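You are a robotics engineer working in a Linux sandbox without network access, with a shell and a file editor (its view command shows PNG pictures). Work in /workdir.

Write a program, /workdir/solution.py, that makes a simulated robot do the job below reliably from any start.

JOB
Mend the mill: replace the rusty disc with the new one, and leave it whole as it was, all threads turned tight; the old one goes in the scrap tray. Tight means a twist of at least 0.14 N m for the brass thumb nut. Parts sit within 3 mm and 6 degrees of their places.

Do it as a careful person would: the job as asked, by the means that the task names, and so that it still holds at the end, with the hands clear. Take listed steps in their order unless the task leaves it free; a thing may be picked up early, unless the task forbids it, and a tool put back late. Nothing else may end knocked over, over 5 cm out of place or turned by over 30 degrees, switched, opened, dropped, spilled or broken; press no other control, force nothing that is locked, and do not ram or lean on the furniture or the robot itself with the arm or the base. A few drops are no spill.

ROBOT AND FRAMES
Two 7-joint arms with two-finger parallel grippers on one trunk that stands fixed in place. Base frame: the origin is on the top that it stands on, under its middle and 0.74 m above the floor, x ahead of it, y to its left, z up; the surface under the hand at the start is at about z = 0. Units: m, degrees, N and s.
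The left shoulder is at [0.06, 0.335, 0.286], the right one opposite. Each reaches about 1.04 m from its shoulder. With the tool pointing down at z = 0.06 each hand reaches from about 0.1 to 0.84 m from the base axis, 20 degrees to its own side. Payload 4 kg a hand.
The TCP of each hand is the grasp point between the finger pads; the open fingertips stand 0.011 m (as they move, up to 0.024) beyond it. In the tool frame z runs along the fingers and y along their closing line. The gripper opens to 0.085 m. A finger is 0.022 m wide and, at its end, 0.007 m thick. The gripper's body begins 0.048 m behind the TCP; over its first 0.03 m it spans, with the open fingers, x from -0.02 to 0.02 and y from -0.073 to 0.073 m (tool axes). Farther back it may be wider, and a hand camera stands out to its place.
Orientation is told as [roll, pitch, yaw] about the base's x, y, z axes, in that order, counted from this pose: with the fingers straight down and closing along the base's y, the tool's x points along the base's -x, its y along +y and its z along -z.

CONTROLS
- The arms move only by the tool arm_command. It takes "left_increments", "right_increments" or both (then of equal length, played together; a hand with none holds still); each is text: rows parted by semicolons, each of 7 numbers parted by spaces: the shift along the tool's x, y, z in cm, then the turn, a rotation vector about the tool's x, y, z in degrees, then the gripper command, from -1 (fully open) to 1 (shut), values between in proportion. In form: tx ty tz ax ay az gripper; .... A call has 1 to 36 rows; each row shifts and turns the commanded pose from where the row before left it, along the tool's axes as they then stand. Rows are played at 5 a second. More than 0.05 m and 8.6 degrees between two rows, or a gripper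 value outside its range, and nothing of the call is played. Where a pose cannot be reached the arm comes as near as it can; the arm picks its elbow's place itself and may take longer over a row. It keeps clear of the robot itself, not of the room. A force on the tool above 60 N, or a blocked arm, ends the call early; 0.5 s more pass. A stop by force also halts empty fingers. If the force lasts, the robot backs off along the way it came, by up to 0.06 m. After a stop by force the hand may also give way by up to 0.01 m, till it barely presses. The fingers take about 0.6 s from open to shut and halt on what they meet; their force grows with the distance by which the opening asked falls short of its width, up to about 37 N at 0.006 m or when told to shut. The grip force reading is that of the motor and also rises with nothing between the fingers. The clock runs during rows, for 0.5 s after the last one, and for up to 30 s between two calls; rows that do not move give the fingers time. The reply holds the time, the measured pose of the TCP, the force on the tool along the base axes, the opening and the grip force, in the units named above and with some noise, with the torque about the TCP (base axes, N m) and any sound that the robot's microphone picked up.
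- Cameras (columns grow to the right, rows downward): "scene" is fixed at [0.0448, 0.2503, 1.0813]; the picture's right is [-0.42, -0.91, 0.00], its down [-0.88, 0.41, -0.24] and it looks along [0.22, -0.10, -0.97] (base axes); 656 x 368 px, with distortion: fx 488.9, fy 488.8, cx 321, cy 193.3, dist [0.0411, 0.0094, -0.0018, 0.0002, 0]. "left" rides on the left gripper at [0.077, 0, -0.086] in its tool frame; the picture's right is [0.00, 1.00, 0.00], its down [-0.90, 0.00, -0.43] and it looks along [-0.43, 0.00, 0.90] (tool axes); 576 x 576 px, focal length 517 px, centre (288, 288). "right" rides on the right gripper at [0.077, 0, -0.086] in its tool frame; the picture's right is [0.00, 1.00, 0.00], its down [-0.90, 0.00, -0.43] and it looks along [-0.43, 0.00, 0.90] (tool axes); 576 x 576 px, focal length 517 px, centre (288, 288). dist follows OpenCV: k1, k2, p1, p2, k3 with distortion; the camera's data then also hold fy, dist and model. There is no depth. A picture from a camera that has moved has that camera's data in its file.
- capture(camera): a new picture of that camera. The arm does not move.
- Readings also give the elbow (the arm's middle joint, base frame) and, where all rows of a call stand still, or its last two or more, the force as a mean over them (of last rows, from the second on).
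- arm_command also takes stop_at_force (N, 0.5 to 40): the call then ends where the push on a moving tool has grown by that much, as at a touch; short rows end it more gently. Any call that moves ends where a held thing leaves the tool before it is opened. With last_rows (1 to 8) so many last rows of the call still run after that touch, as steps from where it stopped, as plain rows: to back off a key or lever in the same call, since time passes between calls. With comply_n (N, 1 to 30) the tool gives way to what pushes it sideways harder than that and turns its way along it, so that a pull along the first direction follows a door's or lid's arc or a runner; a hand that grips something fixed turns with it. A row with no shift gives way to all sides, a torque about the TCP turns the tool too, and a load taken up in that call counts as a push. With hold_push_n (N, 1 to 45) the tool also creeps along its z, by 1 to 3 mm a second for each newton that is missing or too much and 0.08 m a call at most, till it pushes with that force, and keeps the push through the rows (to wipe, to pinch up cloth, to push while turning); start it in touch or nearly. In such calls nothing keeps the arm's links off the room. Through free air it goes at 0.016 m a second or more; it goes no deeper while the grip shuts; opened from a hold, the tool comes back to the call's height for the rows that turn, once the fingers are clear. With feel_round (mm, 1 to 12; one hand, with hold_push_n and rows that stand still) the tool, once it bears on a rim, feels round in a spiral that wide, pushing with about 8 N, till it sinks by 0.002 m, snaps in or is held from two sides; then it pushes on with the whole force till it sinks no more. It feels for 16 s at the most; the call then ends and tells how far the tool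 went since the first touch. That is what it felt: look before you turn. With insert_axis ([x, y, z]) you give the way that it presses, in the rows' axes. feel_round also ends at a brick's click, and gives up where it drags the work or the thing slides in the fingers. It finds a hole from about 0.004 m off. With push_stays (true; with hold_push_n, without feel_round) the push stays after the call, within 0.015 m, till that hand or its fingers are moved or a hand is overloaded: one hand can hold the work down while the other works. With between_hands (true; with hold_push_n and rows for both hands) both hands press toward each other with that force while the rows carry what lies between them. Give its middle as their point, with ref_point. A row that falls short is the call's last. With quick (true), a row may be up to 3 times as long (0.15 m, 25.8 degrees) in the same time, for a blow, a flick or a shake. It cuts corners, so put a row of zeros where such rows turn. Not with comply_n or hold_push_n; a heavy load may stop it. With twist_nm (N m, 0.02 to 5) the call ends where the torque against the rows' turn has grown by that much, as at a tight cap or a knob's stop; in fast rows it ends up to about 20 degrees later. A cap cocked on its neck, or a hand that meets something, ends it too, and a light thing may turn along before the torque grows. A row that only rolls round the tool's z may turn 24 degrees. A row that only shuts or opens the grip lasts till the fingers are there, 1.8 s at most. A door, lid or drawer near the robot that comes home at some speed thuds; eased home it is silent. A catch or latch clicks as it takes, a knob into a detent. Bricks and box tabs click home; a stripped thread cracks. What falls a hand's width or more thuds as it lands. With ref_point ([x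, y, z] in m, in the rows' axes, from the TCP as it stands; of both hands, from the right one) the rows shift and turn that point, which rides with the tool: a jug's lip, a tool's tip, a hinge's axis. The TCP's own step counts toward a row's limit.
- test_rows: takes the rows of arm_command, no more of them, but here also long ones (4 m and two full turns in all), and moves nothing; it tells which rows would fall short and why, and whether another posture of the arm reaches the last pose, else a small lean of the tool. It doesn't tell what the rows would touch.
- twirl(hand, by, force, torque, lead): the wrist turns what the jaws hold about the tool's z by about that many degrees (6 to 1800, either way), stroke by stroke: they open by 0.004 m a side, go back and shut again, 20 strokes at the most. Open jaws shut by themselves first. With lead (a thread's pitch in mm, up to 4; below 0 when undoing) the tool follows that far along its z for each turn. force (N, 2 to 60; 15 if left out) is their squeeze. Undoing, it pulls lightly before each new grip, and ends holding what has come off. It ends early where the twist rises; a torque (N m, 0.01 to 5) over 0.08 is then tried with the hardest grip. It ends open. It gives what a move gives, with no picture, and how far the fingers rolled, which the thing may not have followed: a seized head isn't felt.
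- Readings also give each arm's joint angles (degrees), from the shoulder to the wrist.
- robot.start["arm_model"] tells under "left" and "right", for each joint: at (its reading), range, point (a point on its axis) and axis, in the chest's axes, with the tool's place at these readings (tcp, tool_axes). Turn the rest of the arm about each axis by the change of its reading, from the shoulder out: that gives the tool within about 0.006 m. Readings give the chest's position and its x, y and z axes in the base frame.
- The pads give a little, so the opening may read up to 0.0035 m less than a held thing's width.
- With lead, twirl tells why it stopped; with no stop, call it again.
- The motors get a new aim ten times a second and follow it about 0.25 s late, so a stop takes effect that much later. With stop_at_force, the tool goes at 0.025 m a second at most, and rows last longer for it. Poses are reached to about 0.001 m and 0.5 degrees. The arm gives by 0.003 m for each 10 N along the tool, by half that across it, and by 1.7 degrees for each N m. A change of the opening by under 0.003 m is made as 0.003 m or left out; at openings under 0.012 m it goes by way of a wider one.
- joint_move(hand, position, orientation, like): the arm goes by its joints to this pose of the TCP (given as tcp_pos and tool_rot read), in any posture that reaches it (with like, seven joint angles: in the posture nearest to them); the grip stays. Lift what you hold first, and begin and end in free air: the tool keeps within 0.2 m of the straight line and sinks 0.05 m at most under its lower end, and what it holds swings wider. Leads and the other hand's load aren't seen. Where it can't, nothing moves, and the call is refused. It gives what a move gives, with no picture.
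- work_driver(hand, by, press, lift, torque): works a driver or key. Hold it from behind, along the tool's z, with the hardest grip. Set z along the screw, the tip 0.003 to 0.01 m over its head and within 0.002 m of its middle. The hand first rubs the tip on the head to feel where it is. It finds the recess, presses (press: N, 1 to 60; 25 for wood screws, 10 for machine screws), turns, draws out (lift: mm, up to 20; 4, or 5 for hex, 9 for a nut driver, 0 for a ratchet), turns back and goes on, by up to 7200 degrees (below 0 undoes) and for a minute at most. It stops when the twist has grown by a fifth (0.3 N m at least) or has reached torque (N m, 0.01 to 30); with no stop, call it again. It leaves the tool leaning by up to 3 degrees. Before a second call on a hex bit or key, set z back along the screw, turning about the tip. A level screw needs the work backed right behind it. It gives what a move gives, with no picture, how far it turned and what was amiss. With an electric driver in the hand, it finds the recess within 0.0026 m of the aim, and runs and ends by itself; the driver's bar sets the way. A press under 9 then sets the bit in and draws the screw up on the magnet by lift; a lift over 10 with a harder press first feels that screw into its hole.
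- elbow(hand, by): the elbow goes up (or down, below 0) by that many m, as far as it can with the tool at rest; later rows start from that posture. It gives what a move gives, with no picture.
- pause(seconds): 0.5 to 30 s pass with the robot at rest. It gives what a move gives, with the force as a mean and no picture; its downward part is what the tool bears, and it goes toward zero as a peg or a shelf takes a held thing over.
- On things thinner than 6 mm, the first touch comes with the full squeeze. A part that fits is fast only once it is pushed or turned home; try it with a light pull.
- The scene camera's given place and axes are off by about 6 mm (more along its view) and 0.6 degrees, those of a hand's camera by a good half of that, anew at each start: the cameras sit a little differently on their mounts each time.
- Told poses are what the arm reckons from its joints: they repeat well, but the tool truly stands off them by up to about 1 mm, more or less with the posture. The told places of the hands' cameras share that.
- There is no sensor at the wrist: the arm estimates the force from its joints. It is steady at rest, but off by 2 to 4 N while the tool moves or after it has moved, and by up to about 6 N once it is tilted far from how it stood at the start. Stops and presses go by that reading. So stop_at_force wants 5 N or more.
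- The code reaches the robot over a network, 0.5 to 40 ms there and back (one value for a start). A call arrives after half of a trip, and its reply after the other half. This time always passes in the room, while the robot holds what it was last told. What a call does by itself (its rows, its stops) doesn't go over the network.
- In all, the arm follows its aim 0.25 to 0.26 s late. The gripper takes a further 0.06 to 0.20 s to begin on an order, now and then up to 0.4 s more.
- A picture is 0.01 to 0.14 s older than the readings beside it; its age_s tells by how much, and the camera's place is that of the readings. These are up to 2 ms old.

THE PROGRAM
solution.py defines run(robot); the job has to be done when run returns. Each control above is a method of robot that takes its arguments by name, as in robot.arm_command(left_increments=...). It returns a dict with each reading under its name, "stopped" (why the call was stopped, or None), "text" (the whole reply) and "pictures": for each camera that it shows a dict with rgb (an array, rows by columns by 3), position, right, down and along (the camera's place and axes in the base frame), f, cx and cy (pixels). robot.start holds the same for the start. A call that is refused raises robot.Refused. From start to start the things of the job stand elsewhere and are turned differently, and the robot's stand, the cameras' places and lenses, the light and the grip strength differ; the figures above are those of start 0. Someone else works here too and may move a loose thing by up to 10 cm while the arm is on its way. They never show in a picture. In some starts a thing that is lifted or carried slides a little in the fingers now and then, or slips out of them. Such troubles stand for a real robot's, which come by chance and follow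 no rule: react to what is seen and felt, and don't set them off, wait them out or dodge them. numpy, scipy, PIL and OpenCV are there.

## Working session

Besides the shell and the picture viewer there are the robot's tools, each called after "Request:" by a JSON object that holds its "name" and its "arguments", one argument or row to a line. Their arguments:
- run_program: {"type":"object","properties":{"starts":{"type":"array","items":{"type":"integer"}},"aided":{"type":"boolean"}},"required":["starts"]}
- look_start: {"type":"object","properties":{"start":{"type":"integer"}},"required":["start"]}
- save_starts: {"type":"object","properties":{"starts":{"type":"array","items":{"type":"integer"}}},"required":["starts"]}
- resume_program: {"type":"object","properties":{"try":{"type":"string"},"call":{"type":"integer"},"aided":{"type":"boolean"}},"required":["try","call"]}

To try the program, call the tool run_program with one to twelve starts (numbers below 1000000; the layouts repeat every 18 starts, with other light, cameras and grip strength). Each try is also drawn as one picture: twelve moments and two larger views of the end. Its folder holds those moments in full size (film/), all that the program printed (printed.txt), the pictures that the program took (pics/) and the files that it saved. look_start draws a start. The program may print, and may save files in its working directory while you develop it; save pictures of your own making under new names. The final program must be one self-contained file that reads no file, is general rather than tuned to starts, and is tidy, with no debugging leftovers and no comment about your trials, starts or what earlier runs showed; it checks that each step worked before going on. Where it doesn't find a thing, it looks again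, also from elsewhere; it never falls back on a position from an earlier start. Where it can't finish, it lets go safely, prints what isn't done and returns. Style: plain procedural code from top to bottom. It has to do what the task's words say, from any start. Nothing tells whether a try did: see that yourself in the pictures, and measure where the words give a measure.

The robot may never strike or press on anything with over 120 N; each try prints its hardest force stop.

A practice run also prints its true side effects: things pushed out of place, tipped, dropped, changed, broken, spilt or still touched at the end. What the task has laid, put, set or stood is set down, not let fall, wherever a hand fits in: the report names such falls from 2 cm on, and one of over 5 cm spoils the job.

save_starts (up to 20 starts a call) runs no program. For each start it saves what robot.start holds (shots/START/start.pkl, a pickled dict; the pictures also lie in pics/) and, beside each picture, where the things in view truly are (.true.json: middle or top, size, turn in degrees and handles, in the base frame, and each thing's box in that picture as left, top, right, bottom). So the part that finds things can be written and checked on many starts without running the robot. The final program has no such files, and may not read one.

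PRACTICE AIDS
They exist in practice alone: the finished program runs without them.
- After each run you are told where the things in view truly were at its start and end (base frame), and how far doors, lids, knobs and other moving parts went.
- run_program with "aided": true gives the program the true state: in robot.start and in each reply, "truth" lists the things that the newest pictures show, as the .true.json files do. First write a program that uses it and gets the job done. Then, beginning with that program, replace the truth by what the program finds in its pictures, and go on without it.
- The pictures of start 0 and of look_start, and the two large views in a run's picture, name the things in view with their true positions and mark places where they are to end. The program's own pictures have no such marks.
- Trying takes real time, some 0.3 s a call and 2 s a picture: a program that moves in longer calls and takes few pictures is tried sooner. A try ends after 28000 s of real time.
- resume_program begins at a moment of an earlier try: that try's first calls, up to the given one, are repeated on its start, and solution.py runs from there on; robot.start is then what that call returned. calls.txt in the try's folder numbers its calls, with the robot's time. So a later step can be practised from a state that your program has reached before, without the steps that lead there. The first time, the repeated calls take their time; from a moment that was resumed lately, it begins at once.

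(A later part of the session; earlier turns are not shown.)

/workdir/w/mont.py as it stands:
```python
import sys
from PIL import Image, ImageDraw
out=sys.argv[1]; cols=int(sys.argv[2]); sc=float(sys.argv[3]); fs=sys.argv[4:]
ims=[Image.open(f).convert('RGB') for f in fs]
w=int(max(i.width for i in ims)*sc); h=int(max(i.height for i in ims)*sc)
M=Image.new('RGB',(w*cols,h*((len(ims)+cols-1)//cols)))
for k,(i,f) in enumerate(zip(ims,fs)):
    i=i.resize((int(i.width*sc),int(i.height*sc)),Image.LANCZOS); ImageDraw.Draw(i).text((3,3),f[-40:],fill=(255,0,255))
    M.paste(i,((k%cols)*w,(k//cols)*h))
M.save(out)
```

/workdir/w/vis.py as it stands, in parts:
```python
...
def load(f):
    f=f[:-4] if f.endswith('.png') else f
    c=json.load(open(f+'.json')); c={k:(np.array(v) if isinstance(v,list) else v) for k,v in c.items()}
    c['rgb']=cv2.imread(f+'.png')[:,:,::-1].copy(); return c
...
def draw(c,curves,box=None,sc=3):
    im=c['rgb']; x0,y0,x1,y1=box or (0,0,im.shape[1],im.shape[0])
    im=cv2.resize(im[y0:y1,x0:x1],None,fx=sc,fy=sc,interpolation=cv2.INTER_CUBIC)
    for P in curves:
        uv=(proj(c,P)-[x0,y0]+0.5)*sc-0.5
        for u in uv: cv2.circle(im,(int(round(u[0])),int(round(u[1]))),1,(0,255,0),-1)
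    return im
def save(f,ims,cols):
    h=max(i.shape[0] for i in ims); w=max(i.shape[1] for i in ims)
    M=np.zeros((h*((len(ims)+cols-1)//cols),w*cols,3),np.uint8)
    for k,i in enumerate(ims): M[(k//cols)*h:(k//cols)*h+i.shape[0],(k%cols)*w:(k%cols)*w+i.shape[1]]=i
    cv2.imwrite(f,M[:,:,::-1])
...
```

```bash
cd /workdir; cat runs/011_start0/printed.txt | cut -c1-330; cat runs/010_start0/printed.txt | cut -c1-300; head -30 runs/009_start0/calls.txt | cut -c1-200
```

```text
 r t 281.1 [0.2621, 0.223, 0.1413] [0.0, 0.1, 129.8] F [2.2, -2.6, 3.8] T 0.15 w 0.0287 30.6 q [99, 61, 73, 69, -57, 85, -85]  ['taken']
turn err[ 0.3 -0.4 -1.9] r t 292.1 [0.2623, 0.2226, 0.1388] [0.0, 0.2, 129.6] F [1.9, -3.0, 0.5] T -0.04 w 0.0287 37.0 q [64, 46, -11, 68, 9, 66, -126]  
turn err[ 0.2 -0.3 -1.4] r t 302.9 [0.2622, 0.2227, 0.1384] [0.2, 0.3, 129.5] F [2.9, -3.7, 0.2] T -0.01 w 0.0287 28.9 q [61, 47, -18, 67, 14, 67, -129]  
turn err[ 0.1 -0.3 -0.4] r t 313.9 [0.2621, 0.2227, 0.1386] [0.1, 0.1, 129.7] F [2.7, -3.3, 0.2] T 0.07 w 0.0287 29.3 q [57, 48, -25, 67, 20, 67, -133]  
turn err[-0.1  0.7  0.2] r t 325.5 [0.2619, 0.2237, 0.1384] [0.2, 0.2, 129.5] F [0.2, -3.1, 0.9] T 0.19 w 0.0287 36.8 q [57, 49, -25, 67, 20, 68, -133]  
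turn err[-0.2 -0.1  1.1] r t 336.8 [0.2618, 0.2229, 0.1384] [0.1, 0.1, 129.6] F [2.3, -0.9, 0.7] T 0.08 w 0.0287 29.6 q [57, 49, -26, 67, 21, 68, -134]  
turn err[ 0.4 -0.4  1.9] r t 347.9 [0.2624, 0.2226, 0.1384] [0.0, 0.2, 129.6] F [3.0, -2.7, 0.1] T 0.06 w 0.0287 29.5 q [55, 49, -30, 67, 24, 68, -136]  
    food mill bowl [0.271, 0.267, 0.059] -96.0 0 [0.0, 0.118]
    brass thumb nut [0.262, 0.223, 0.117] 24.0 0 [0.108, 0.126]
turn err[ 0.1 -0.1  3. ] r t 359.2 [0.2621, 0.2229, 0.1387] [0.0, 0.1, 129.6] F [1.7, -3.0, -0.9] T 0.04 w 0.0287 36.4 q [57, 49, -26, 67, 21, 68, -134]  
    food mill bowl [0.271, 0.267, 0.059] -96.0 0 [0.0, 0.118]
    brass thumb nut [0.262, 0.223, 0.116] 144.0 0 [0.107, 0.125]
    food mill bowl [0.271, 0.267, 0.059] -96.0 0 [0.0, 0.118]
    mill crank [0.261, 0.21, 0.098] -96.0 2 [0.052, 0.143]
    brass thumb nut [0.262, 0.223, 0.116] 144.0 0 [0.107, 0.125]
twirl r t 390.6 [0.2621, 0.222, 0.1386] [0.3, 0.1, -105.6] F [1.3, 0.5, 0.0] T -0.02 w 0.0444 0.1 q [54, 50, -32, 68, 26, 68, -12] STOP ['fingers rolled: 219.0', 'strokes: 4', 'stopped: the twist at the wrist rose to the torque asked for']
    food mill bowl [0.271, 0.267, 0.059] -96.0 0 [0.0, 0.118]
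    mill crank [0.261, 0.21, 0.098] -96.0 2 [0.052, 0.143]
    brass thumb nut [0.262, 0.223, 0.116] -91.0 0 [0.107, 0.125]
twirl r t 402.0 [0.262, 0.222, 0.1386] [0.2, 0.1, -107.1] F [2.6, 0.6, 0.8] T 0.1 w 0.0444 0.0 q [55, 49, -31, 68, 25, 68, -13] STOP ['fingers rolled: 1.0', 'strokes: 2', 'stopped: the twist at the wrist rose to the torque asked for']
    food mill bowl [0.271, 0.267, 0.059] -96.0 0 [0.0, 0.118]
    mill crank [0.261, 0.21, 0.098] -96.0 2 [0.052, 0.143]
    brass thumb nut [0.262, 0.223, 0.116] -93.0 0 [0.107, 0.125]
twirl r t 413.3 [0.2615, 0.2221, 0.1381] [0.1, 0.1, -114.7] F [1.5, 0.6, -0.8] T 0.04 w 0.0444 0.0 q [55, 49, -29, 68, 23, 68, -20] STOP ['fingers rolled: 2.0', 'strokes: 2', 'stopped: the twist at the wrist rose to the torque asked for']
    food mill bowl [0.274, 0.266, 0.059] -100.0 0 [0.0, 0.118]
    mill crank [0.259, 0.21, 0.098] -101.0 2 [0.052, 0.143]
    brass thumb nut [0.262, 0.223, 0.116] -99.0 0 [0.107, 0.125]
 l t 220.0 [0.2647, 0.2318, 0.1652] [0.2, 0.2, -92.2] F [1.2, 2.5, -1.2] T -0.04 w 0.0248 33.3 q [-4, 3, -31, 134, 2, 42, -116]  ['taken']
move err[-0.1  0.7  0.1] l t 220.8 [0.2646, 0.2325, 0.1653] [-0.3, 2.7, -92.1] F [-0.1, 1.2, -0.4] T -0.06 w 0.0248 33.3 q [-2, 4, -31, 133, 6, 44, -122]  
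    mill crank [0.264, 0.22, 0.154] -93.0 6 [0.104, 0.204]
move err[0.  0.2 0.5] l t 221.8 [0.2647, 0.232, 0.1657] [0.2, -3.4, -92.2] F [-1.4, 2.4, -0.9] T -0.03 w 0.0248 32.7 q [-7, 2, -29, 135, -3, 41, -106]  
    mill crank [0.264, 0.218, 0.156] -93.0 0 [0.112, 0.199]
move err[-0.8  0.6  0.8] l t 222.6 [0.2639, 0.2324, 0.166] [0.0, -0.3, -92.1] F [-3.0, 0.4, -2.0] T -0.11 w 0.0248 33.2 q [-5, 2, -30, 134, 1, 42, -114]  
    mill crank [0.263, 0.219, 0.155] -93.0 3 [0.108, 0.202]
move err[-0.3  0.1  0.5] l t 224.0 [0.2647, 0.2321, 0.1525] [0.0, -0.5, -92.1] F [-1.9, 0.5, 0.8] T 0.07 w 0.0248 33.0 q [-4, 5, -30, 136, 3, 39, -117]  
feel l t 234.7 [0.265, 0.2296, 0.1079] [-0.1, 0.0, -92.5] F [-2.8, 2.0, 0.0] T -0.08 w 0.0248 32.7 q [3, 13, -25, 140, 12, 27, -127] STOP ['the left tool went since the first touch: [-0.0001, -0.0022, -0.0004]', 'stopped in row 3 (left hand): it sank and bears again, or is held from two sides; the c
    food mill bowl [0.271, 0.274, 0.059] -92.0 0 [0.0, 0.118]
    mill crank [0.264, 0.217, 0.098] -93.0 0 [0.055, 0.141]
move err[-0.2  0.   7.9] l t 235.7 [0.2648, 0.2296, 0.1079] [-0.1, 0.0, -92.5] F [-1.9, 2.3, 1.2] T -0.08 w 0.0248 33.7 q [3, 13, -25, 140, 12, 27, -127] STOP ["stopped in row 3 (left hand): the force on the tool changed by as much as was asked; the commanded pose now lies on the row's line, as far 
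    food mill bowl [0.271, 0.274, 0.059] -92.0 0 [0.0, 0.118]
    mill crank [0.264, 0.217, 0.098] -93.0 0 [0.055, 0.141]
jaws l t 236.7 [0.2649, 0.2296, 0.1079] [-0.1, 0.0, -92.5] F [-1.3, 2.6, 0.3] T -0.07 w 0.0444 0.1 q [3, 13, -25, 140, 12, 27, -127]  
move err[0.2 0.5 0.4] l t 237.8 [0.265, 0.2301, 0.2183] [0.1, 0.0, -92.5] F [-1.4, 1.7, 0.1] T -0.05 w 0.0444 0.1 q [-4, -4, -27, 128, -2, 55, -109]  
    food mill bowl [0.271, 0.274, 0.059] -92.0 0 [0.0, 0.118]
    new disc [0.265, 0.229, 0.075] -27.0 0 [0.05, 0.1]
    mill crank [0.264, 0.217, 0.098] -93.0 0 [0.055, 0.141]
move err[ 0.3 -1.2 -0.3] l t 240.9 [0.3003, 0.5488, 0.2997] [-0.1, 0.1, -92.5] F [-3.1, -1.6, 0.5] T -0.06 w 0.0444 0.1 q [-29, 3, 13, 104, 0, 72, -44]  
move err[0.  0.3 0.4] r t 243.3 [0.171, 0.0493, 0.1504] [0.0, 0.0, -106.2] F [2.2, -0.2, 0.3] T 0.08 w 0.05 0.1 q [116, 34, 63, 111, -36, 57, 38]  
    brass thumb nut [0.171, 0.049, 0.009] 151.0 0 [0.0, 0.018]
move err[-0.2  0.2  0.3] r t 245.3 [0.1708, 0.0492, 0.0293] [0.0, -0.1, -106.2] F [2.7, -0.7, 0.6] T 0.1 w 0.05 0.0 q [106, 46, 49, 117, -53, 42, 51]  
jaws r t 246.4 [0.1706, 0.0492, 0.0294] [0.0, -0.1, -106.2] F [2.5, -0.4, 0.3] T 0.1 w 0.029 31.4 q [106, 46, 49, 117, -53, 42, 51]  
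move err[ 0.3 -0.4  0.6] r t 248.8 [0.1713, 0.0486, 0.1996] [0.0, 0.0, -106.2] F [2.2, -0.3, -1.1] T 0.09 w 0.029 30.9 q [119, 29, 67, 106, -30, 64, 33]  
    brass thumb nut [0.171, 0.049, 0.179] 151.0 0 [0.17, 0.188]
move err[ 0.4 -0.1  0.2] r t 252.3 [0.2654, 0.2289, 0.2002] [0.0, 0.1, 9.9] F [1.2, -0.6, -0.7] T 0.14 w 0.029 31.4 q [82, 45, 29, 61, -21, 77, 133]  
    brass thumb nut [0.265, 0.229, 0.18] -93.0 0 [0.171, 0.189]
move err[-0.2 -0.4  0.5] r t 253.9 [0.2648, 0.2286, 0.1535] [0.1, 0.1, 9.7] F [2.6, 0.6, -0.5] T 0.13 w 0.029 31.0 q [83, 47, 29, 66, -22, 71, 134]  
    food mill bowl [0.271, 0.274, 0.059] -92.0 0 [0.0, 0.118]
    brass thumb nut [0.265, 0.229, 0.133] -93.0 0 [0.124, 0.142]
move err[-0.6 -0.8  8. ] r t 257.3 [0.2644, 0.2282, 0.143] [0.0, 0.1, 9.7] F [1.6, 0.1, 0.7] T 0.16 w 0.029 30.6 q [83, 48, 28, 67, -22, 69, 134] STOP ["stopped in row 14 (right hand): the force on the tool changed by as much as was asked; the commanded pose now lies on the row's line, as far along 
    food mill bowl [0.27, 0.273, 0.059] -92.0 0 [0.0, 0.118]
    brass thumb nut [0.264, 0.229, 0.123] -93.0 0 [0.114, 0.132]
feel r t 274.5 [0.2625, 0.2225, 0.1424] [0.2, -0.3, 9.2] F [2.8, -4.0, 5.7] T -0.06 w 0.0287 30.8 q [82, 46, 26, 69, -20, 67, 132]  ['the right tool went since the first touch: [-0.0019, -0.0058, -0.0008]']
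    food mill bowl [0.271, 0.267, 0.059] -95.0 0 [0.0, 0.118]
    brass thumb nut [0.262, 0.223, 0.123] -96.0 0 [0.114, 0.132]
move err[-0.4  0.6 -0.1] r t 281.1 [0.2621, 0.2231, 0.1415] [0.0, 0.1, 129.8] F [2.3, -2.6, 3.8] T 0.15 w 0.0287 30.8 q [99, 61, 73, 69, -57, 85, -85]  
    food mill bowl [0.271, 0.267, 0.059] -95.0 0 [0.0, 0.118]
    brass thumb nut [0.262, 0.223, 0.122] 25.0 0 [0.113, 0.131]
1 3.0 s arm_command
2 9.3 s arm_command
3 9.3 s capture
4 11.1 s arm_command
5 11.1 s capture
6 12.3 s arm_command
7 16.8 s arm_command
8 16.8 s capture
9 17.8 s arm_command
10 22.0 s arm_command
11 23.1 s arm_command
12 27.8 s arm_command
13 27.9 s capture
14 28.8 s arm_command
15 33.3 s arm_command
16 34.2 s arm_command
17 38.9 s arm_command
18 39.0 s capture
19 39.9 s arm_command
20 44.4 s arm_command
21 46.0 s arm_command
22 50.6 s arm_command
23 50.7 s capture
24 51.8 s arm_command
25 56.3 s arm_command
26 57.5 s arm_command
27 62.0 s arm_command
28 62.0 s capture
29 63.0 s arm_command
30 67.4 s arm_command
```

```bash
cd /workdir; python3 - <<'E'
import json
for s in range(18):
    c=json.load(open(f'shots/{s}/pics/000_scene.json')); print(s,c['f'],c.get('fy'),c['cx'],c['cy'],c.get('dist'),c.get('model'))
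E
python3 - <<'E'
import sys; sys.path.insert(0,'/workdir/w')
from vis import *
import os; os.chdir('/workdir')
L=[('runs/003_start0/pics/015_left',(200,170,376,440)),('runs/003_start0/pics/013_left',(160,150,400,450)),('runs/009_start0/pics/093_left',(180,260,400,500)),('runs/009_start0/pics/122_right',(190,270,390,530)),('runs/009_start0/pics/138_right',(170,120,390,360)),('runs/009_start0/pics/149_right',(190,280,390,500))]
save('w/a.png',[draw(load(f),[],b,2) for f,b in L],3)
E
ls runs/007_start0/pics | grep png | tr '\n' ' '; ls runs/0{04,05,06,08,10,11}_start0/pics | grep png | tr '\n' ' '
```

```text
0 488.9 488.8 321.0 193.3 [0.0411, 0.0094, -0.0018, 0.0002, 0] radial
1 508.4 508.4 321.0 193.3 [0.0411, 0.0094, -0.0018, 0.0002, 0] radial
2 449.5 449.5 321.0 193.3 [0.0411, 0.0094, -0.0018, 0.0002, 0] radial
3 508.4 508.4 321.0 193.3 [0.0411, 0.0094, -0.0018, 0.0002, 0] radial
4 508.4 508.4 321.0 193.3 [0.0411, 0.0094, -0.0018, 0.0002, 0] radial
5 374.9 374.9 321.0 193.3 [0.0411, 0.0094, -0.0018, 0.0002, 0] radial
6 508.4 508.4 321.0 193.3 [0.0411, 0.0094, -0.0018, 0.0002, 0] radial
7 434.9 434.8 321.0 193.3 [0.0411, 0.0094, -0.0018, 0.0002, 0] radial
8 508.4 508.4 321.0 193.3 [0.0411, 0.0094, -0.0018, 0.0002, 0] radial
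9 414.1 414.1 321.0 193.3 [0.0411, 0.0094, -0.0018, 0.0002, 0] radial
10 460.7 460.6 321.0 193.3 [0.0411, 0.0094, -0.0018, 0.0002, 0] radial
11 433.8 433.8 321.0 193.3 [0.0411, 0.0094, -0.0018, 0.0002, 0] radial
12 488.4 488.4 321.0 193.3 [0.0411, 0.0094, -0.0018, 0.0002, 0] radial
13 508.4 508.4 321.0 193.3 [0.0411, 0.0094, -0.0018, 0.0002, 0] radial
14 352.3 352.3 321.0 193.3 [0.0411, 0.0094, -0.0018, 0.0002, 0] radial
15 498.2 498.2 321.0 193.3 [0.0411, 0.0094, -0.0018, 0.0002, 0] radial
16 501.4 501.4 321.0 193.3 [0.0411, 0.0094, -0.0018, 0.0002, 0] radial
17 353.8 353.7 321.0 193.3 [0.0411, 0.0094, -0.0018, 0.0002, 0] radial
000_left.png 000_right.png 000_scene.png 004_right.png 006_right.png 010_right.png 017_right.png 024_right.png 031_right.png 038_right.png 045_right.png 052_right.png 059_right.png 066_right.png 068_right.png 070_right.png 074_right.png 076_right.png 079_right.png 083_left.png 086_left.png 088_left.png 090_left.png 093_left.png 095_left.png 097_left.png 099_left.png 102_left.png 105_right.png 107_right.png 111_right.png 113_right.png 118_right.png 121_right.png 123_right.png 000_left.png 000_right.png 000_scene.png 004_left.png 006_left.png 008_left.png 011_left.png 014_left.png 017_left.png 020_left.png 023_left.png 026_left.png 029_left.png 032_left.png 029_left.png 032_left.png 035_left.png 038_left.png 041_left.png 044_left.png 046_left.png 049_left.png 051_left.png 053_left.png 055_left.png 058_left.png 061_left.png 064_left.png 067_left.png 000_left.png 000_right.png 000_scene.png 068_right.png 071_right.png 075_right.png 078_right.png 080_right.png 083_right.png 086_right.png 089_right.png 091_right.png 096_right.png 099_right.png 101_right.png 105_right.png 107_right.png 110_right.png 112_right.png 116_right.png 118_right.png 181_left.png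 183_left.png 186_left.png 188_left.png 192_left.png 194_left.png 197_left.png 200_right.png 205_right.png 207_right.png 209_right.png 211_right.png 214_right.png 216_right.png 217_right.png 246_right.png 251_right.png 255_right.png 258_right.png 260_right.png 263_right.png 
```

View /workdir/w/a.png

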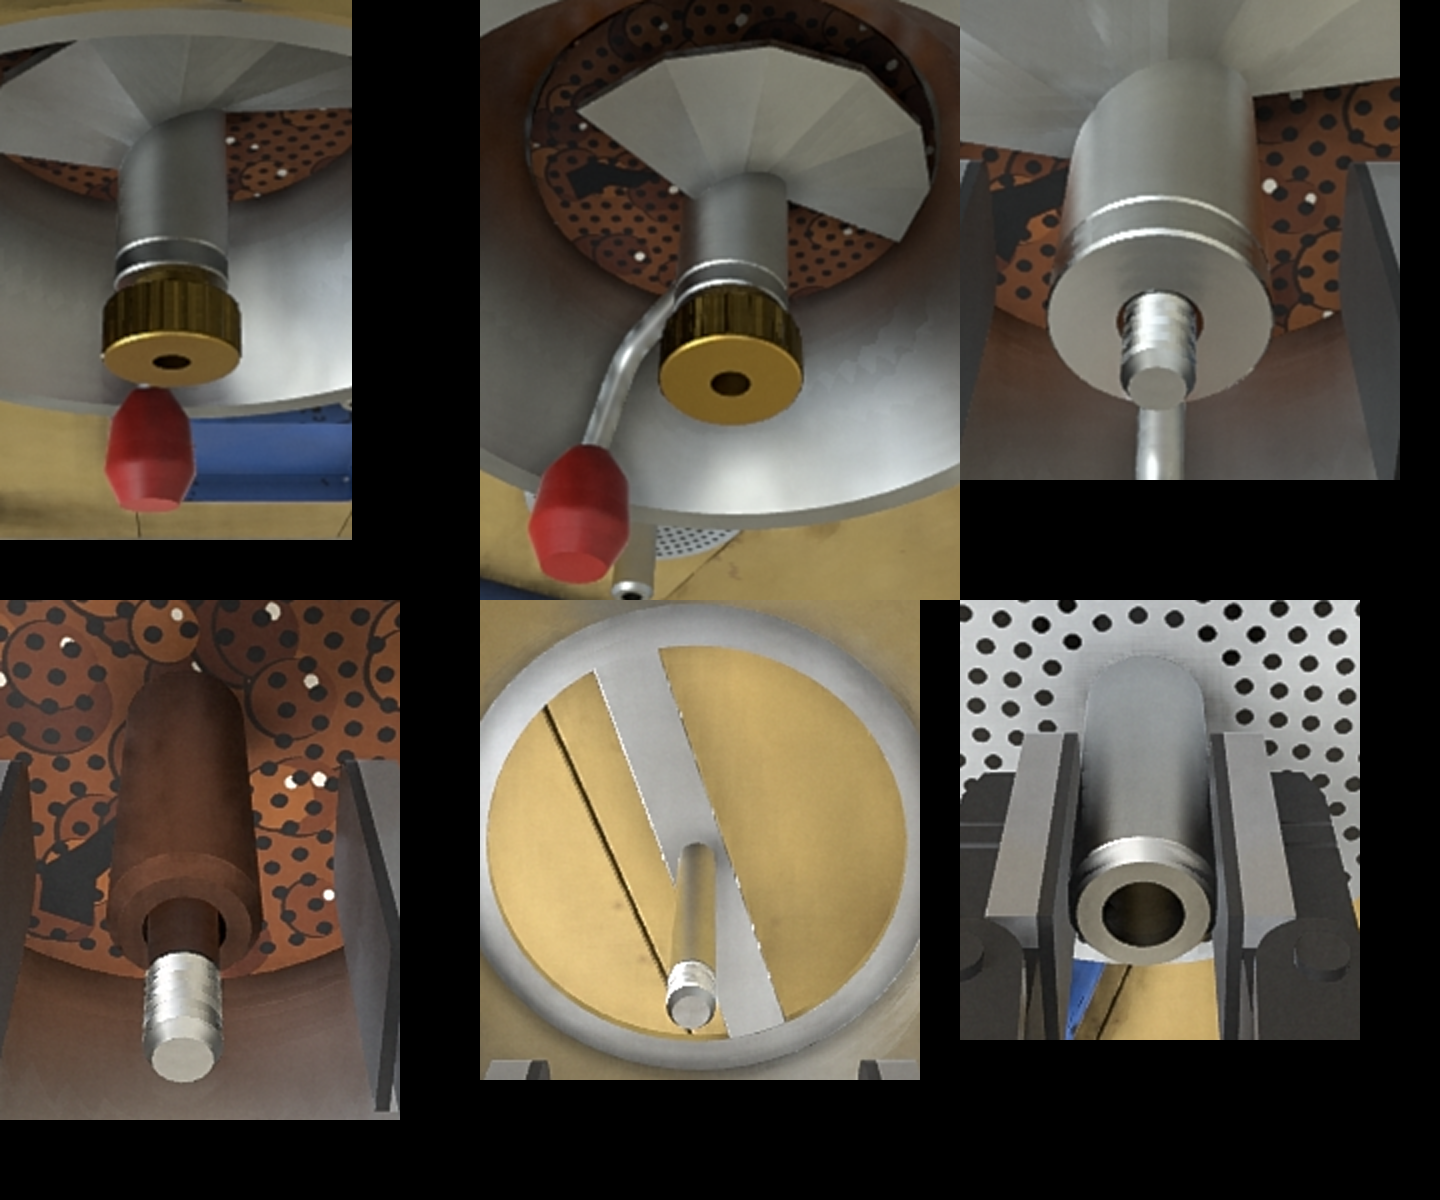

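```bash
cd /workdir; cat > w/bundle.py <<'E'
import sys; sys.path.insert(0,'/workdir/w')
from vis import *
from scipy.optimize import least_squares
from scipy.spatial.transform import Rotation as Rot
def prep(f):
    c=load(f); c['im']=cv2.GaussianBlur(c['rgb'].astype(np.float32),(0,0),0.7); c['name']=f
    A=np.stack([c['right'],c['down'],c['along']],1); u,s,vt=np.linalg.svd(A); c['A']=u@vt; return c
def pr(c,m,P,e=np.zeros(3)):
    A=c['A']@Rot.from_rotvec(m[3:]*np.pi/180).as_matrix(); o=c['position']+c['A']@m[:3]*1e-3+e*1e-3
    q=(P-o)@A; return q[:,:2]/q[:,2:]*c['f']+287.5
def snap(c,uv,n,R,thr=3):
    s=np.arange(-R-1,R+1.01,0.5); t=np.stack([-n[:,1],n[:,0]],1)
    prof=0
    for o in (-1,0,1):
        at=(uv[:,None]+s[None,:,None]*n[:,None]+o*t[:,None]).astype(np.float32)
        prof=prof+cv2.remap(c['im'],at[...,0],at[...,1],cv2.INTER_LINEAR)/3
    g=np.linalg.norm(prof[:,2:]-prof[:,:-2],axis=2); s=s[1:-1]
    pk=(g[:,1:-1]>=g[:,:-2])&(g[:,1:-1]>g[:,2:]); w=pk*np.minimum(g[:,1:-1],25)*np.exp(-(s[1:-1]/R)**2)
    k=w.argmax(1)+1; i=np.arange(len(k)); a,b,d=g[i,k-1],g[i,k],g[i,k+1]
    off=s[k]+0.25*(a-d)/np.minimum(a-2*b+d,-1e-6)
    ok=(w.max(1)>thr)&(uv.min(1)>5)&(uv.max(1)<570)
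    return uv+np.clip(off,-R,R)[:,None]*n,ok
def ring(x,y,z,r,n=72,a0=0,a1=360):
    a=np.radians(np.linspace(a0,a1,n,endpoint=False)); return np.stack([x+r*np.cos(a),y+r*np.sin(a),np.full(n,z)],1),np.stack([-np.sin(a),np.cos(a),0*a],1)
def solve(cs,par,sig,curves,Rs=(8,5,3,2,2),out=None,box=None,sc=1):
    names=list(par); x0=np.array([par[k] for k in names],float); sg=np.array([sig.get(k,10) for k in names],float)
    x=np.concatenate([x0,np.zeros(3*len(cs))]); X0=x.copy(); SG=np.concatenate([sg,np.full(3*len(cs),sig.get('pose',0.3))])
    def unpack(x):
        p=dict(zip(names,x)); return p,x[len(names):].reshape(-1,3)
    def mount(p,c): h='L' if 'left' in c['name'] else 'R'; return np.array([p[h+str(i)] for i in range(6)])
    for R in Rs:
        p,E=unpack(x); obs=[]
        for j,c in enumerate(cs):
            P,T=map(np.concatenate,zip(*curves(p,j))); m=mount(p,c)
            uv=pr(c,m,P,E[j]); t=pr(c,m,P+1e-4*T,E[j])-uv; t/=np.linalg.norm(t,axis=1)[:,None]; n=np.stack([t[:,1],-t[:,0]],1)
            obs.append((*snap(c,uv,n,R),n))
        def res(x):
            p,E=unpack(x); r=[]
            for j,c in enumerate(cs):
                P=np.concatenate([a for a,b in curves(p,j)]); q,ok,n=obs[j]
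                e=((pr(c,mount(p,c),P,E[j])-q)*n).sum(1)[ok]; s=R/5
                r.append(np.sign(e)*np.sqrt(np.log1p((e/s)**2))*s/0.5)
            return np.concatenate(r+[(x-X0)/SG])
        s=least_squares(res,x,x_scale=np.minimum(SG,1),max_nfev=15); x=s.x
    p,E=unpack(x); C=np.sqrt(np.diag(np.linalg.inv(s.jac.T@s.jac)))
    print('  '.join('%s %.2f±%.2f'%(k,p[k],C[i]) for i,k in enumerate(names))); print('pose errs',np.round(E,2).tolist())
    ims=[]
    for j,c in enumerate(cs):
        q,ok,n=obs[j]; k=0; line=[]; b=box or (0,0,576,576)
        im=cv2.resize(c['rgb'][b[1]:b[3],b[0]:b[2]],None,fx=sc,fy=sc,interpolation=cv2.INTER_CUBIC)
        for P,T in curves(p,j):
            uv=pr(c,mount(p,c),P,E[j]); e=((uv-q[k:k+len(P)])*n[k:k+len(P)]).sum(1); o=ok[k:k+len(P)]; k+=len(P)
            line.append('%+.2f/%.2f/%.2f'%(np.median(e[o]) if o.any() else 9,np.median(abs(e[o])) if o.any() else 9,(o&(abs(e)<0.8)).mean()))
            for u,g in zip(uv,o&(abs(e)<0.8)): cv2.circle(im,tuple(int(round(v)) for v in (u-b[:2]+0.5)*sc-0.5),1,(0,255,0) if g else (255,0,255),-1)
        print(c['name'][5:],*line); ims.append(im)
    if out: save(out,ims,min(4,len(ims)))
    return p
def mounts(h,v=(0,)*6,s=(4,4,4,.4,.4,.4)): return {h+str(i):v[i] for i in range(6)},{h+str(i):s[i] for i in range(6)}
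E
cat > w/b1.py <<'E'
from bundle import *
cs=[prep(f'runs/003_start0/pics/{n}_left') for n in ('008','010','013','015','017','020')]
par,sig=mounts('L'); par.update(x=265,y=231,ro=94.5,zo=104,ri=85,zi=104,rn=15,zn=125,rh=4,nx=265,ny=231); sig.update(zn=0.3,ro=0.3)
def cv(p,j):
    f=lambda x,y,z,r,n:ring(p[x]/1e3,p[y]/1e3,p[z]/1e3,p[r]/1e3,n)
    return [f('x','y','zo','ro',90),f('x','y','zi','ri',90),f('nx','ny','zn','rn',36),f('nx','ny','zn','rh',18)]
solve(cs,par,sig,cv,Rs=(14,10,8,5,3,2,2),out='w/a.png')
E
PYTHONPATH=w python3 w/b1.py
```

```text
Traceback (most recent call last):
  File "/workdir/w/b1.py", line 1, in <module>
    from bundle import *
  File "/workdir/w/bundle.py", line 2, in <module>
    from vis import *
  File "/workdir/w/vis.py", line 1, in <module>
    import numpy as np, cv2, json
ModuleNotFoundError: No module named 'cv2'
```

View /workdir/w/a.png

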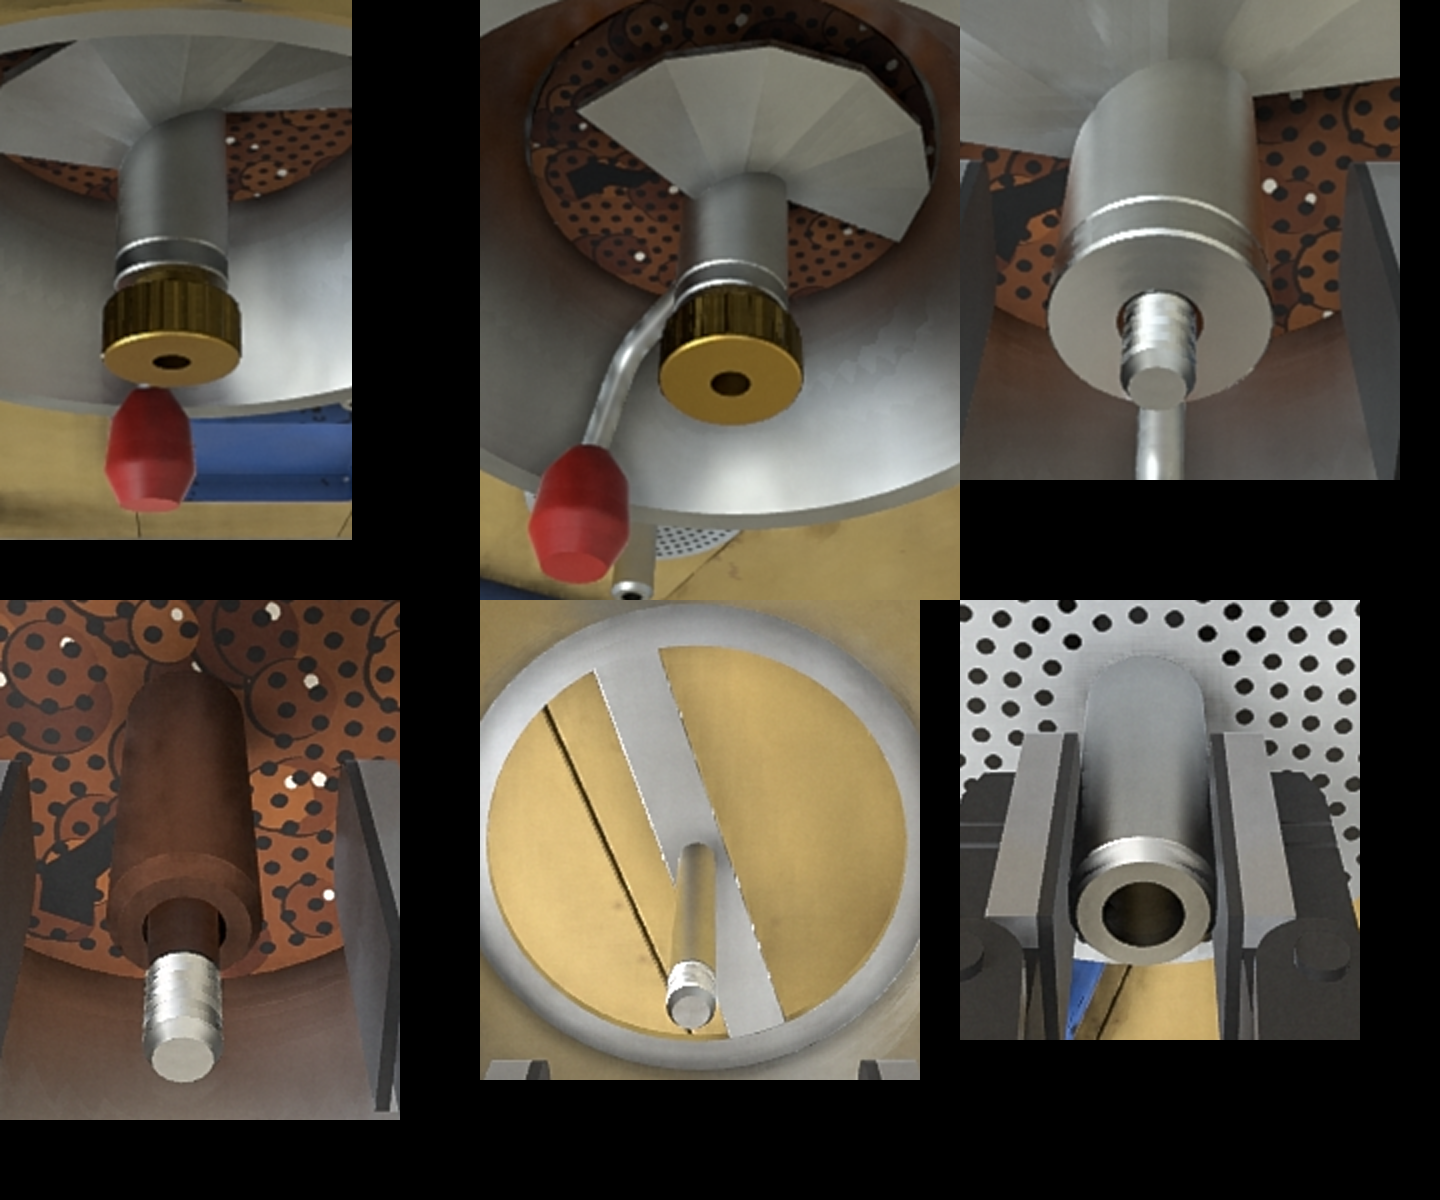

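```bash
cd /workdir; python3 w/b1.py
```

```text
L0 1.23±0.26  L1 1.65±0.21  L2 -8.97±0.66  L3 -0.09±0.02  L4 -0.07±0.05  L5 -0.23±0.05  x 264.87±0.16  y 230.85±0.16  ro 93.47±0.25  zo 104.83±0.25  ri 86.13±0.23  zi 103.83±0.25  rn 15.38±0.05  zn 124.80±0.25  rh 4.24±0.03  nx 264.84±0.16  ny 230.94±0.16
pose errs [[0.18, 0.04, 1.32], [0.16, 0.03, -0.43], [0.13, 0.23, 0.22], [-0.21, -0.3, -0.29], [-0.06, -0.03, -0.31], [-0.21, 0.04, -0.31]]
003_start0/pics/008_left +0.02/0.09/1.00 -0.10/0.10/1.00 -0.03/0.28/0.92 -0.00/0.28/1.00
003_start0/pics/010_left -0.08/0.15/0.92 +0.08/0.11/0.93 +0.06/0.18/0.97 +0.16/0.36/0.83
003_start0/pics/013_left -0.09/0.20/0.91 +0.04/0.09/0.96 +0.25/0.46/0.89 -0.01/0.42/1.00
003_start0/pics/015_left -0.01/0.14/0.92 +0.06/0.09/0.93 +0.37/0.49/0.75 -0.37/0.44/0.94
003_start0/pics/017_left -0.04/0.12/0.91 +0.06/0.09/0.96 +0.15/0.37/1.00 +0.15/0.31/1.00
003_start0/pics/020_left +0.15/0.15/0.96 -0.17/0.17/0.94 -0.22/0.27/0.94 -0.09/0.13/1.00
```

View /workdir/w/a.png

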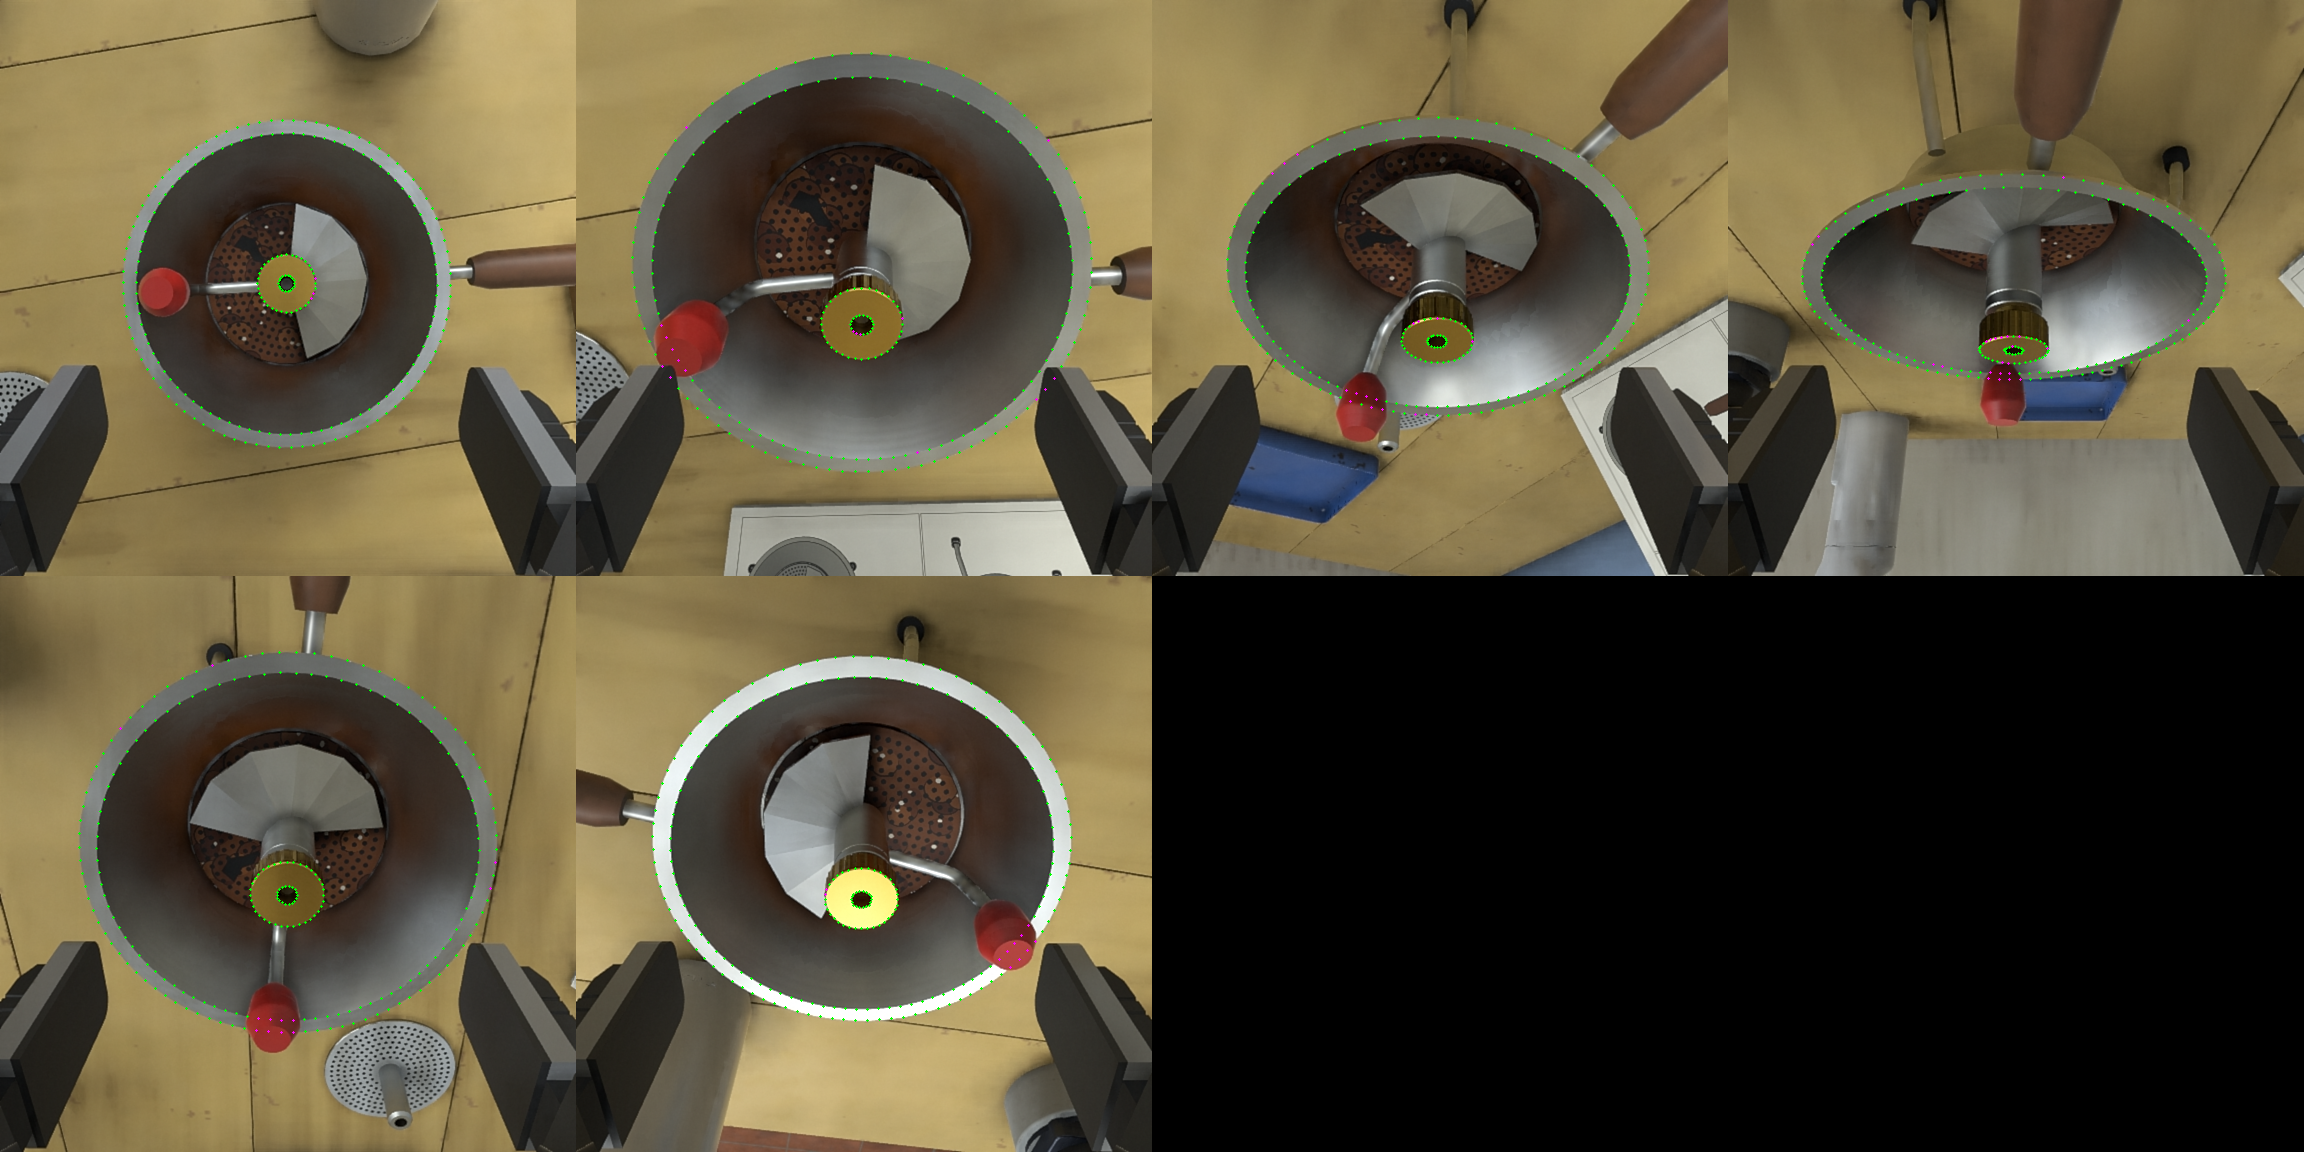

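```bash
cd /workdir; sed -i 's/sig.update(zn=0.3,ro=0.3)/sig.update(zn=0.3)/; s/ro=94.5/ro=92/; s/ri=85/ri=84/' w/b1.py; python3 w/b1.py
cat > w/b2.py <<'E'
from bundle import *
import glob
cs=[prep(f) for f in ['runs/007_start0/pics/004_right','runs/007_start0/pics/006_right','runs/007_start0/pics/010_right']]
par,sig=mounts('R'); par.update(x=265,y=231,ro=91.5,zo=104.8,ri=84,zi=103.8,rn=15,zn=125,rh=4,nx=265,ny=231); sig.update(zn=0.3)
def cv(p,j):
    f=lambda x,y,z,r,n:ring(p[x]/1e3,p[y]/1e3,p[z]/1e3,p[r]/1e3,n)
    return [f('x','y','zo','ro',90),f('x','y','zi','ri',90),f('nx','ny','zn','rn',36),f('nx','ny','zn','rh',18)]
solve(cs,par,sig,cv,Rs=(20,14,10,8,5,3,2,2),out='w/b.png')
E
python3 w/b2.py
```

```text
L0 1.29±0.26  L1 1.99±0.21  L2 -3.36±1.13  L3 -0.09±0.02  L4 -0.07±0.05  L5 -0.23±0.05  x 265.01±0.16  y 230.85±0.16  ro 91.21±0.44  zo 105.18±0.26  ri 84.04±0.41  zi 104.21±0.26  rn 15.01±0.08  zn 124.67±0.25  rh 4.13±0.04  nx 264.99±0.16  ny 230.95±0.16
pose errs [[-0.07, 0.03, 0.19], [-0.06, 0.02, 0.21], [0.21, 0.15, 0.37], [-0.15, -0.48, -0.13], [0.02, 0.13, -0.14], [0.05, 0.15, -0.16]]
003_start0/pics/008_left +0.06/0.10/1.00 -0.07/0.07/1.00 -0.02/0.26/0.92 +0.01/0.28/1.00
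003_start0/pics/010_left -0.09/0.13/0.92 +0.07/0.10/0.93 +0.05/0.19/0.97 +0.16/0.35/0.78
003_start0/pics/013_left -0.07/0.19/0.91 +0.05/0.10/0.96 +0.24/0.46/0.89 +0.01/0.42/1.00
003_start0/pics/015_left -0.01/0.14/0.93 +0.06/0.10/0.93 +0.38/0.51/0.75 -0.36/0.45/0.94
003_start0/pics/017_left -0.05/0.12/0.91 +0.05/0.09/0.96 +0.16/0.37/1.00 +0.16/0.31/1.00
003_start0/pics/020_left +0.15/0.16/0.96 -0.17/0.17/0.94 -0.25/0.31/0.94 -0.10/0.12/1.00
R0 1.39±0.59  R1 -1.05±0.32  R2 -6.16±0.76  R3 0.33±0.07  R4 0.08±0.17  R5 0.05±0.36  x 264.42±0.21  y 230.95±0.21  ro 90.97±0.41  zo 105.37±0.35  ri 92.12±0.42  zi 97.87±0.38  rn 15.04±0.07  zn 124.98±0.30  rh 4.24±0.03  nx 264.76±0.22  ny 230.93±0.21
pose errs [[0.24, 0.22, -0.07], [-0.23, -0.22, -0.09], [-0.01, 0.01, 0.19]]
007_start0/pics/004_right +0.01/0.09/0.88 -0.62/1.01/0.12 -0.10/0.37/0.86 -0.02/0.11/1.00
007_start0/pics/006_right +0.11/0.30/0.34 +0.11/0.31/0.21 -0.41/0.67/0.56 -0.00/0.24/1.00
007_start0/pics/010_right -0.10/0.14/0.31 +0.07/0.33/0.17 +0.08/0.33/0.78 +0.38/0.76/0.50
```

```bash
cd /workdir; cat > w/b3.py <<'E'
from bundle import *
m=np.array([1.29,1.99,-3.36,-0.09,-0.07,-0.23])
def T3(obs):
    A=np.zeros((3,3));b=np.zeros(3)
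    for n,u in obs:
        c=C[n]; R=c['A']@Rot.from_rotvec(m[3:]*np.pi/180).as_matrix(); o=c['position']+c['A']@m[:3]*1e-3
        d=R@np.array([(u[0]-287.5)/c['f'],(u[1]-287.5)/c['f'],1]); d/=np.linalg.norm(d); M=np.eye(3)-np.outer(d,d); A+=M; b+=M@o
    p=np.linalg.solve(A,b); q=Rot.from_euler('z',95,degrees=True).apply(p-[0.265,0.2309,0])*1000
    return np.round(q,1),round(np.hypot(*q[:2]),1),round(np.degrees(np.arctan2(q[1],q[0]))%360,1)
C={n:prep(f'runs/003_start0/pics/{n}_left') for n in ('008','010','013','015','017','020','026','028','031')}
print('blade a',T3([('008',(296,203)),('010',(299,165)),('017',(383,251)),('013',(370,270))]))
print('blade g',T3([('008',(307,358)),('017',(190,247)),('020',(294,159)),('013',(208,206))]))
print('blade d',T3([('008',(368,279)),('017',(297,168)),('013',(303,173))]))
print('knob top',T3([('008',(159,293)),('010',(106,351)),('020',(438,378)),('013',(208,430))]))
print('handle start',T3([('008',(468,271)),('020',(52,233)),('013',(462,128))]))
print('foot',T3([('013',(307,12)),('020',(334,54))]))
print('peg top',T3([('026',(281,281)),('028',(283,319)),('031',(286,332))]))
E
python3 w/b3.py; python3 w/mont.py w/a.png 4 0.8 runs/007_start0/pics/{076_right,079_right,083_left,086_left,090_left,093_left,099_left,102_left,105_right,107_right,118_right,123_right}.png
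```

```text
blade a (array([-25.8, -15.1, 124. ]), np.float64(29.9), np.float64(210.4))
blade g (array([-2.8, -0. , 54.7]), np.float64(2.8), np.float64(180.3))
blade d (array([-46.1,  -5.5,  60.4]), np.float64(46.4), np.float64(186.8))
knob top (array([ 63.7,  -0.7, 137.2]), np.float64(63.7), np.float64(359.4))
handle start (array([-103.8,    1.2,   98.1]), np.float64(103.8), np.float64(179.4))
foot (array([  48.1,   55.1, -510.3]), np.float64(73.2), np.float64(48.8))
peg top (array([-267.8,   31.8,   56.5]), np.float64(269.7), np.float64(173.2))
```

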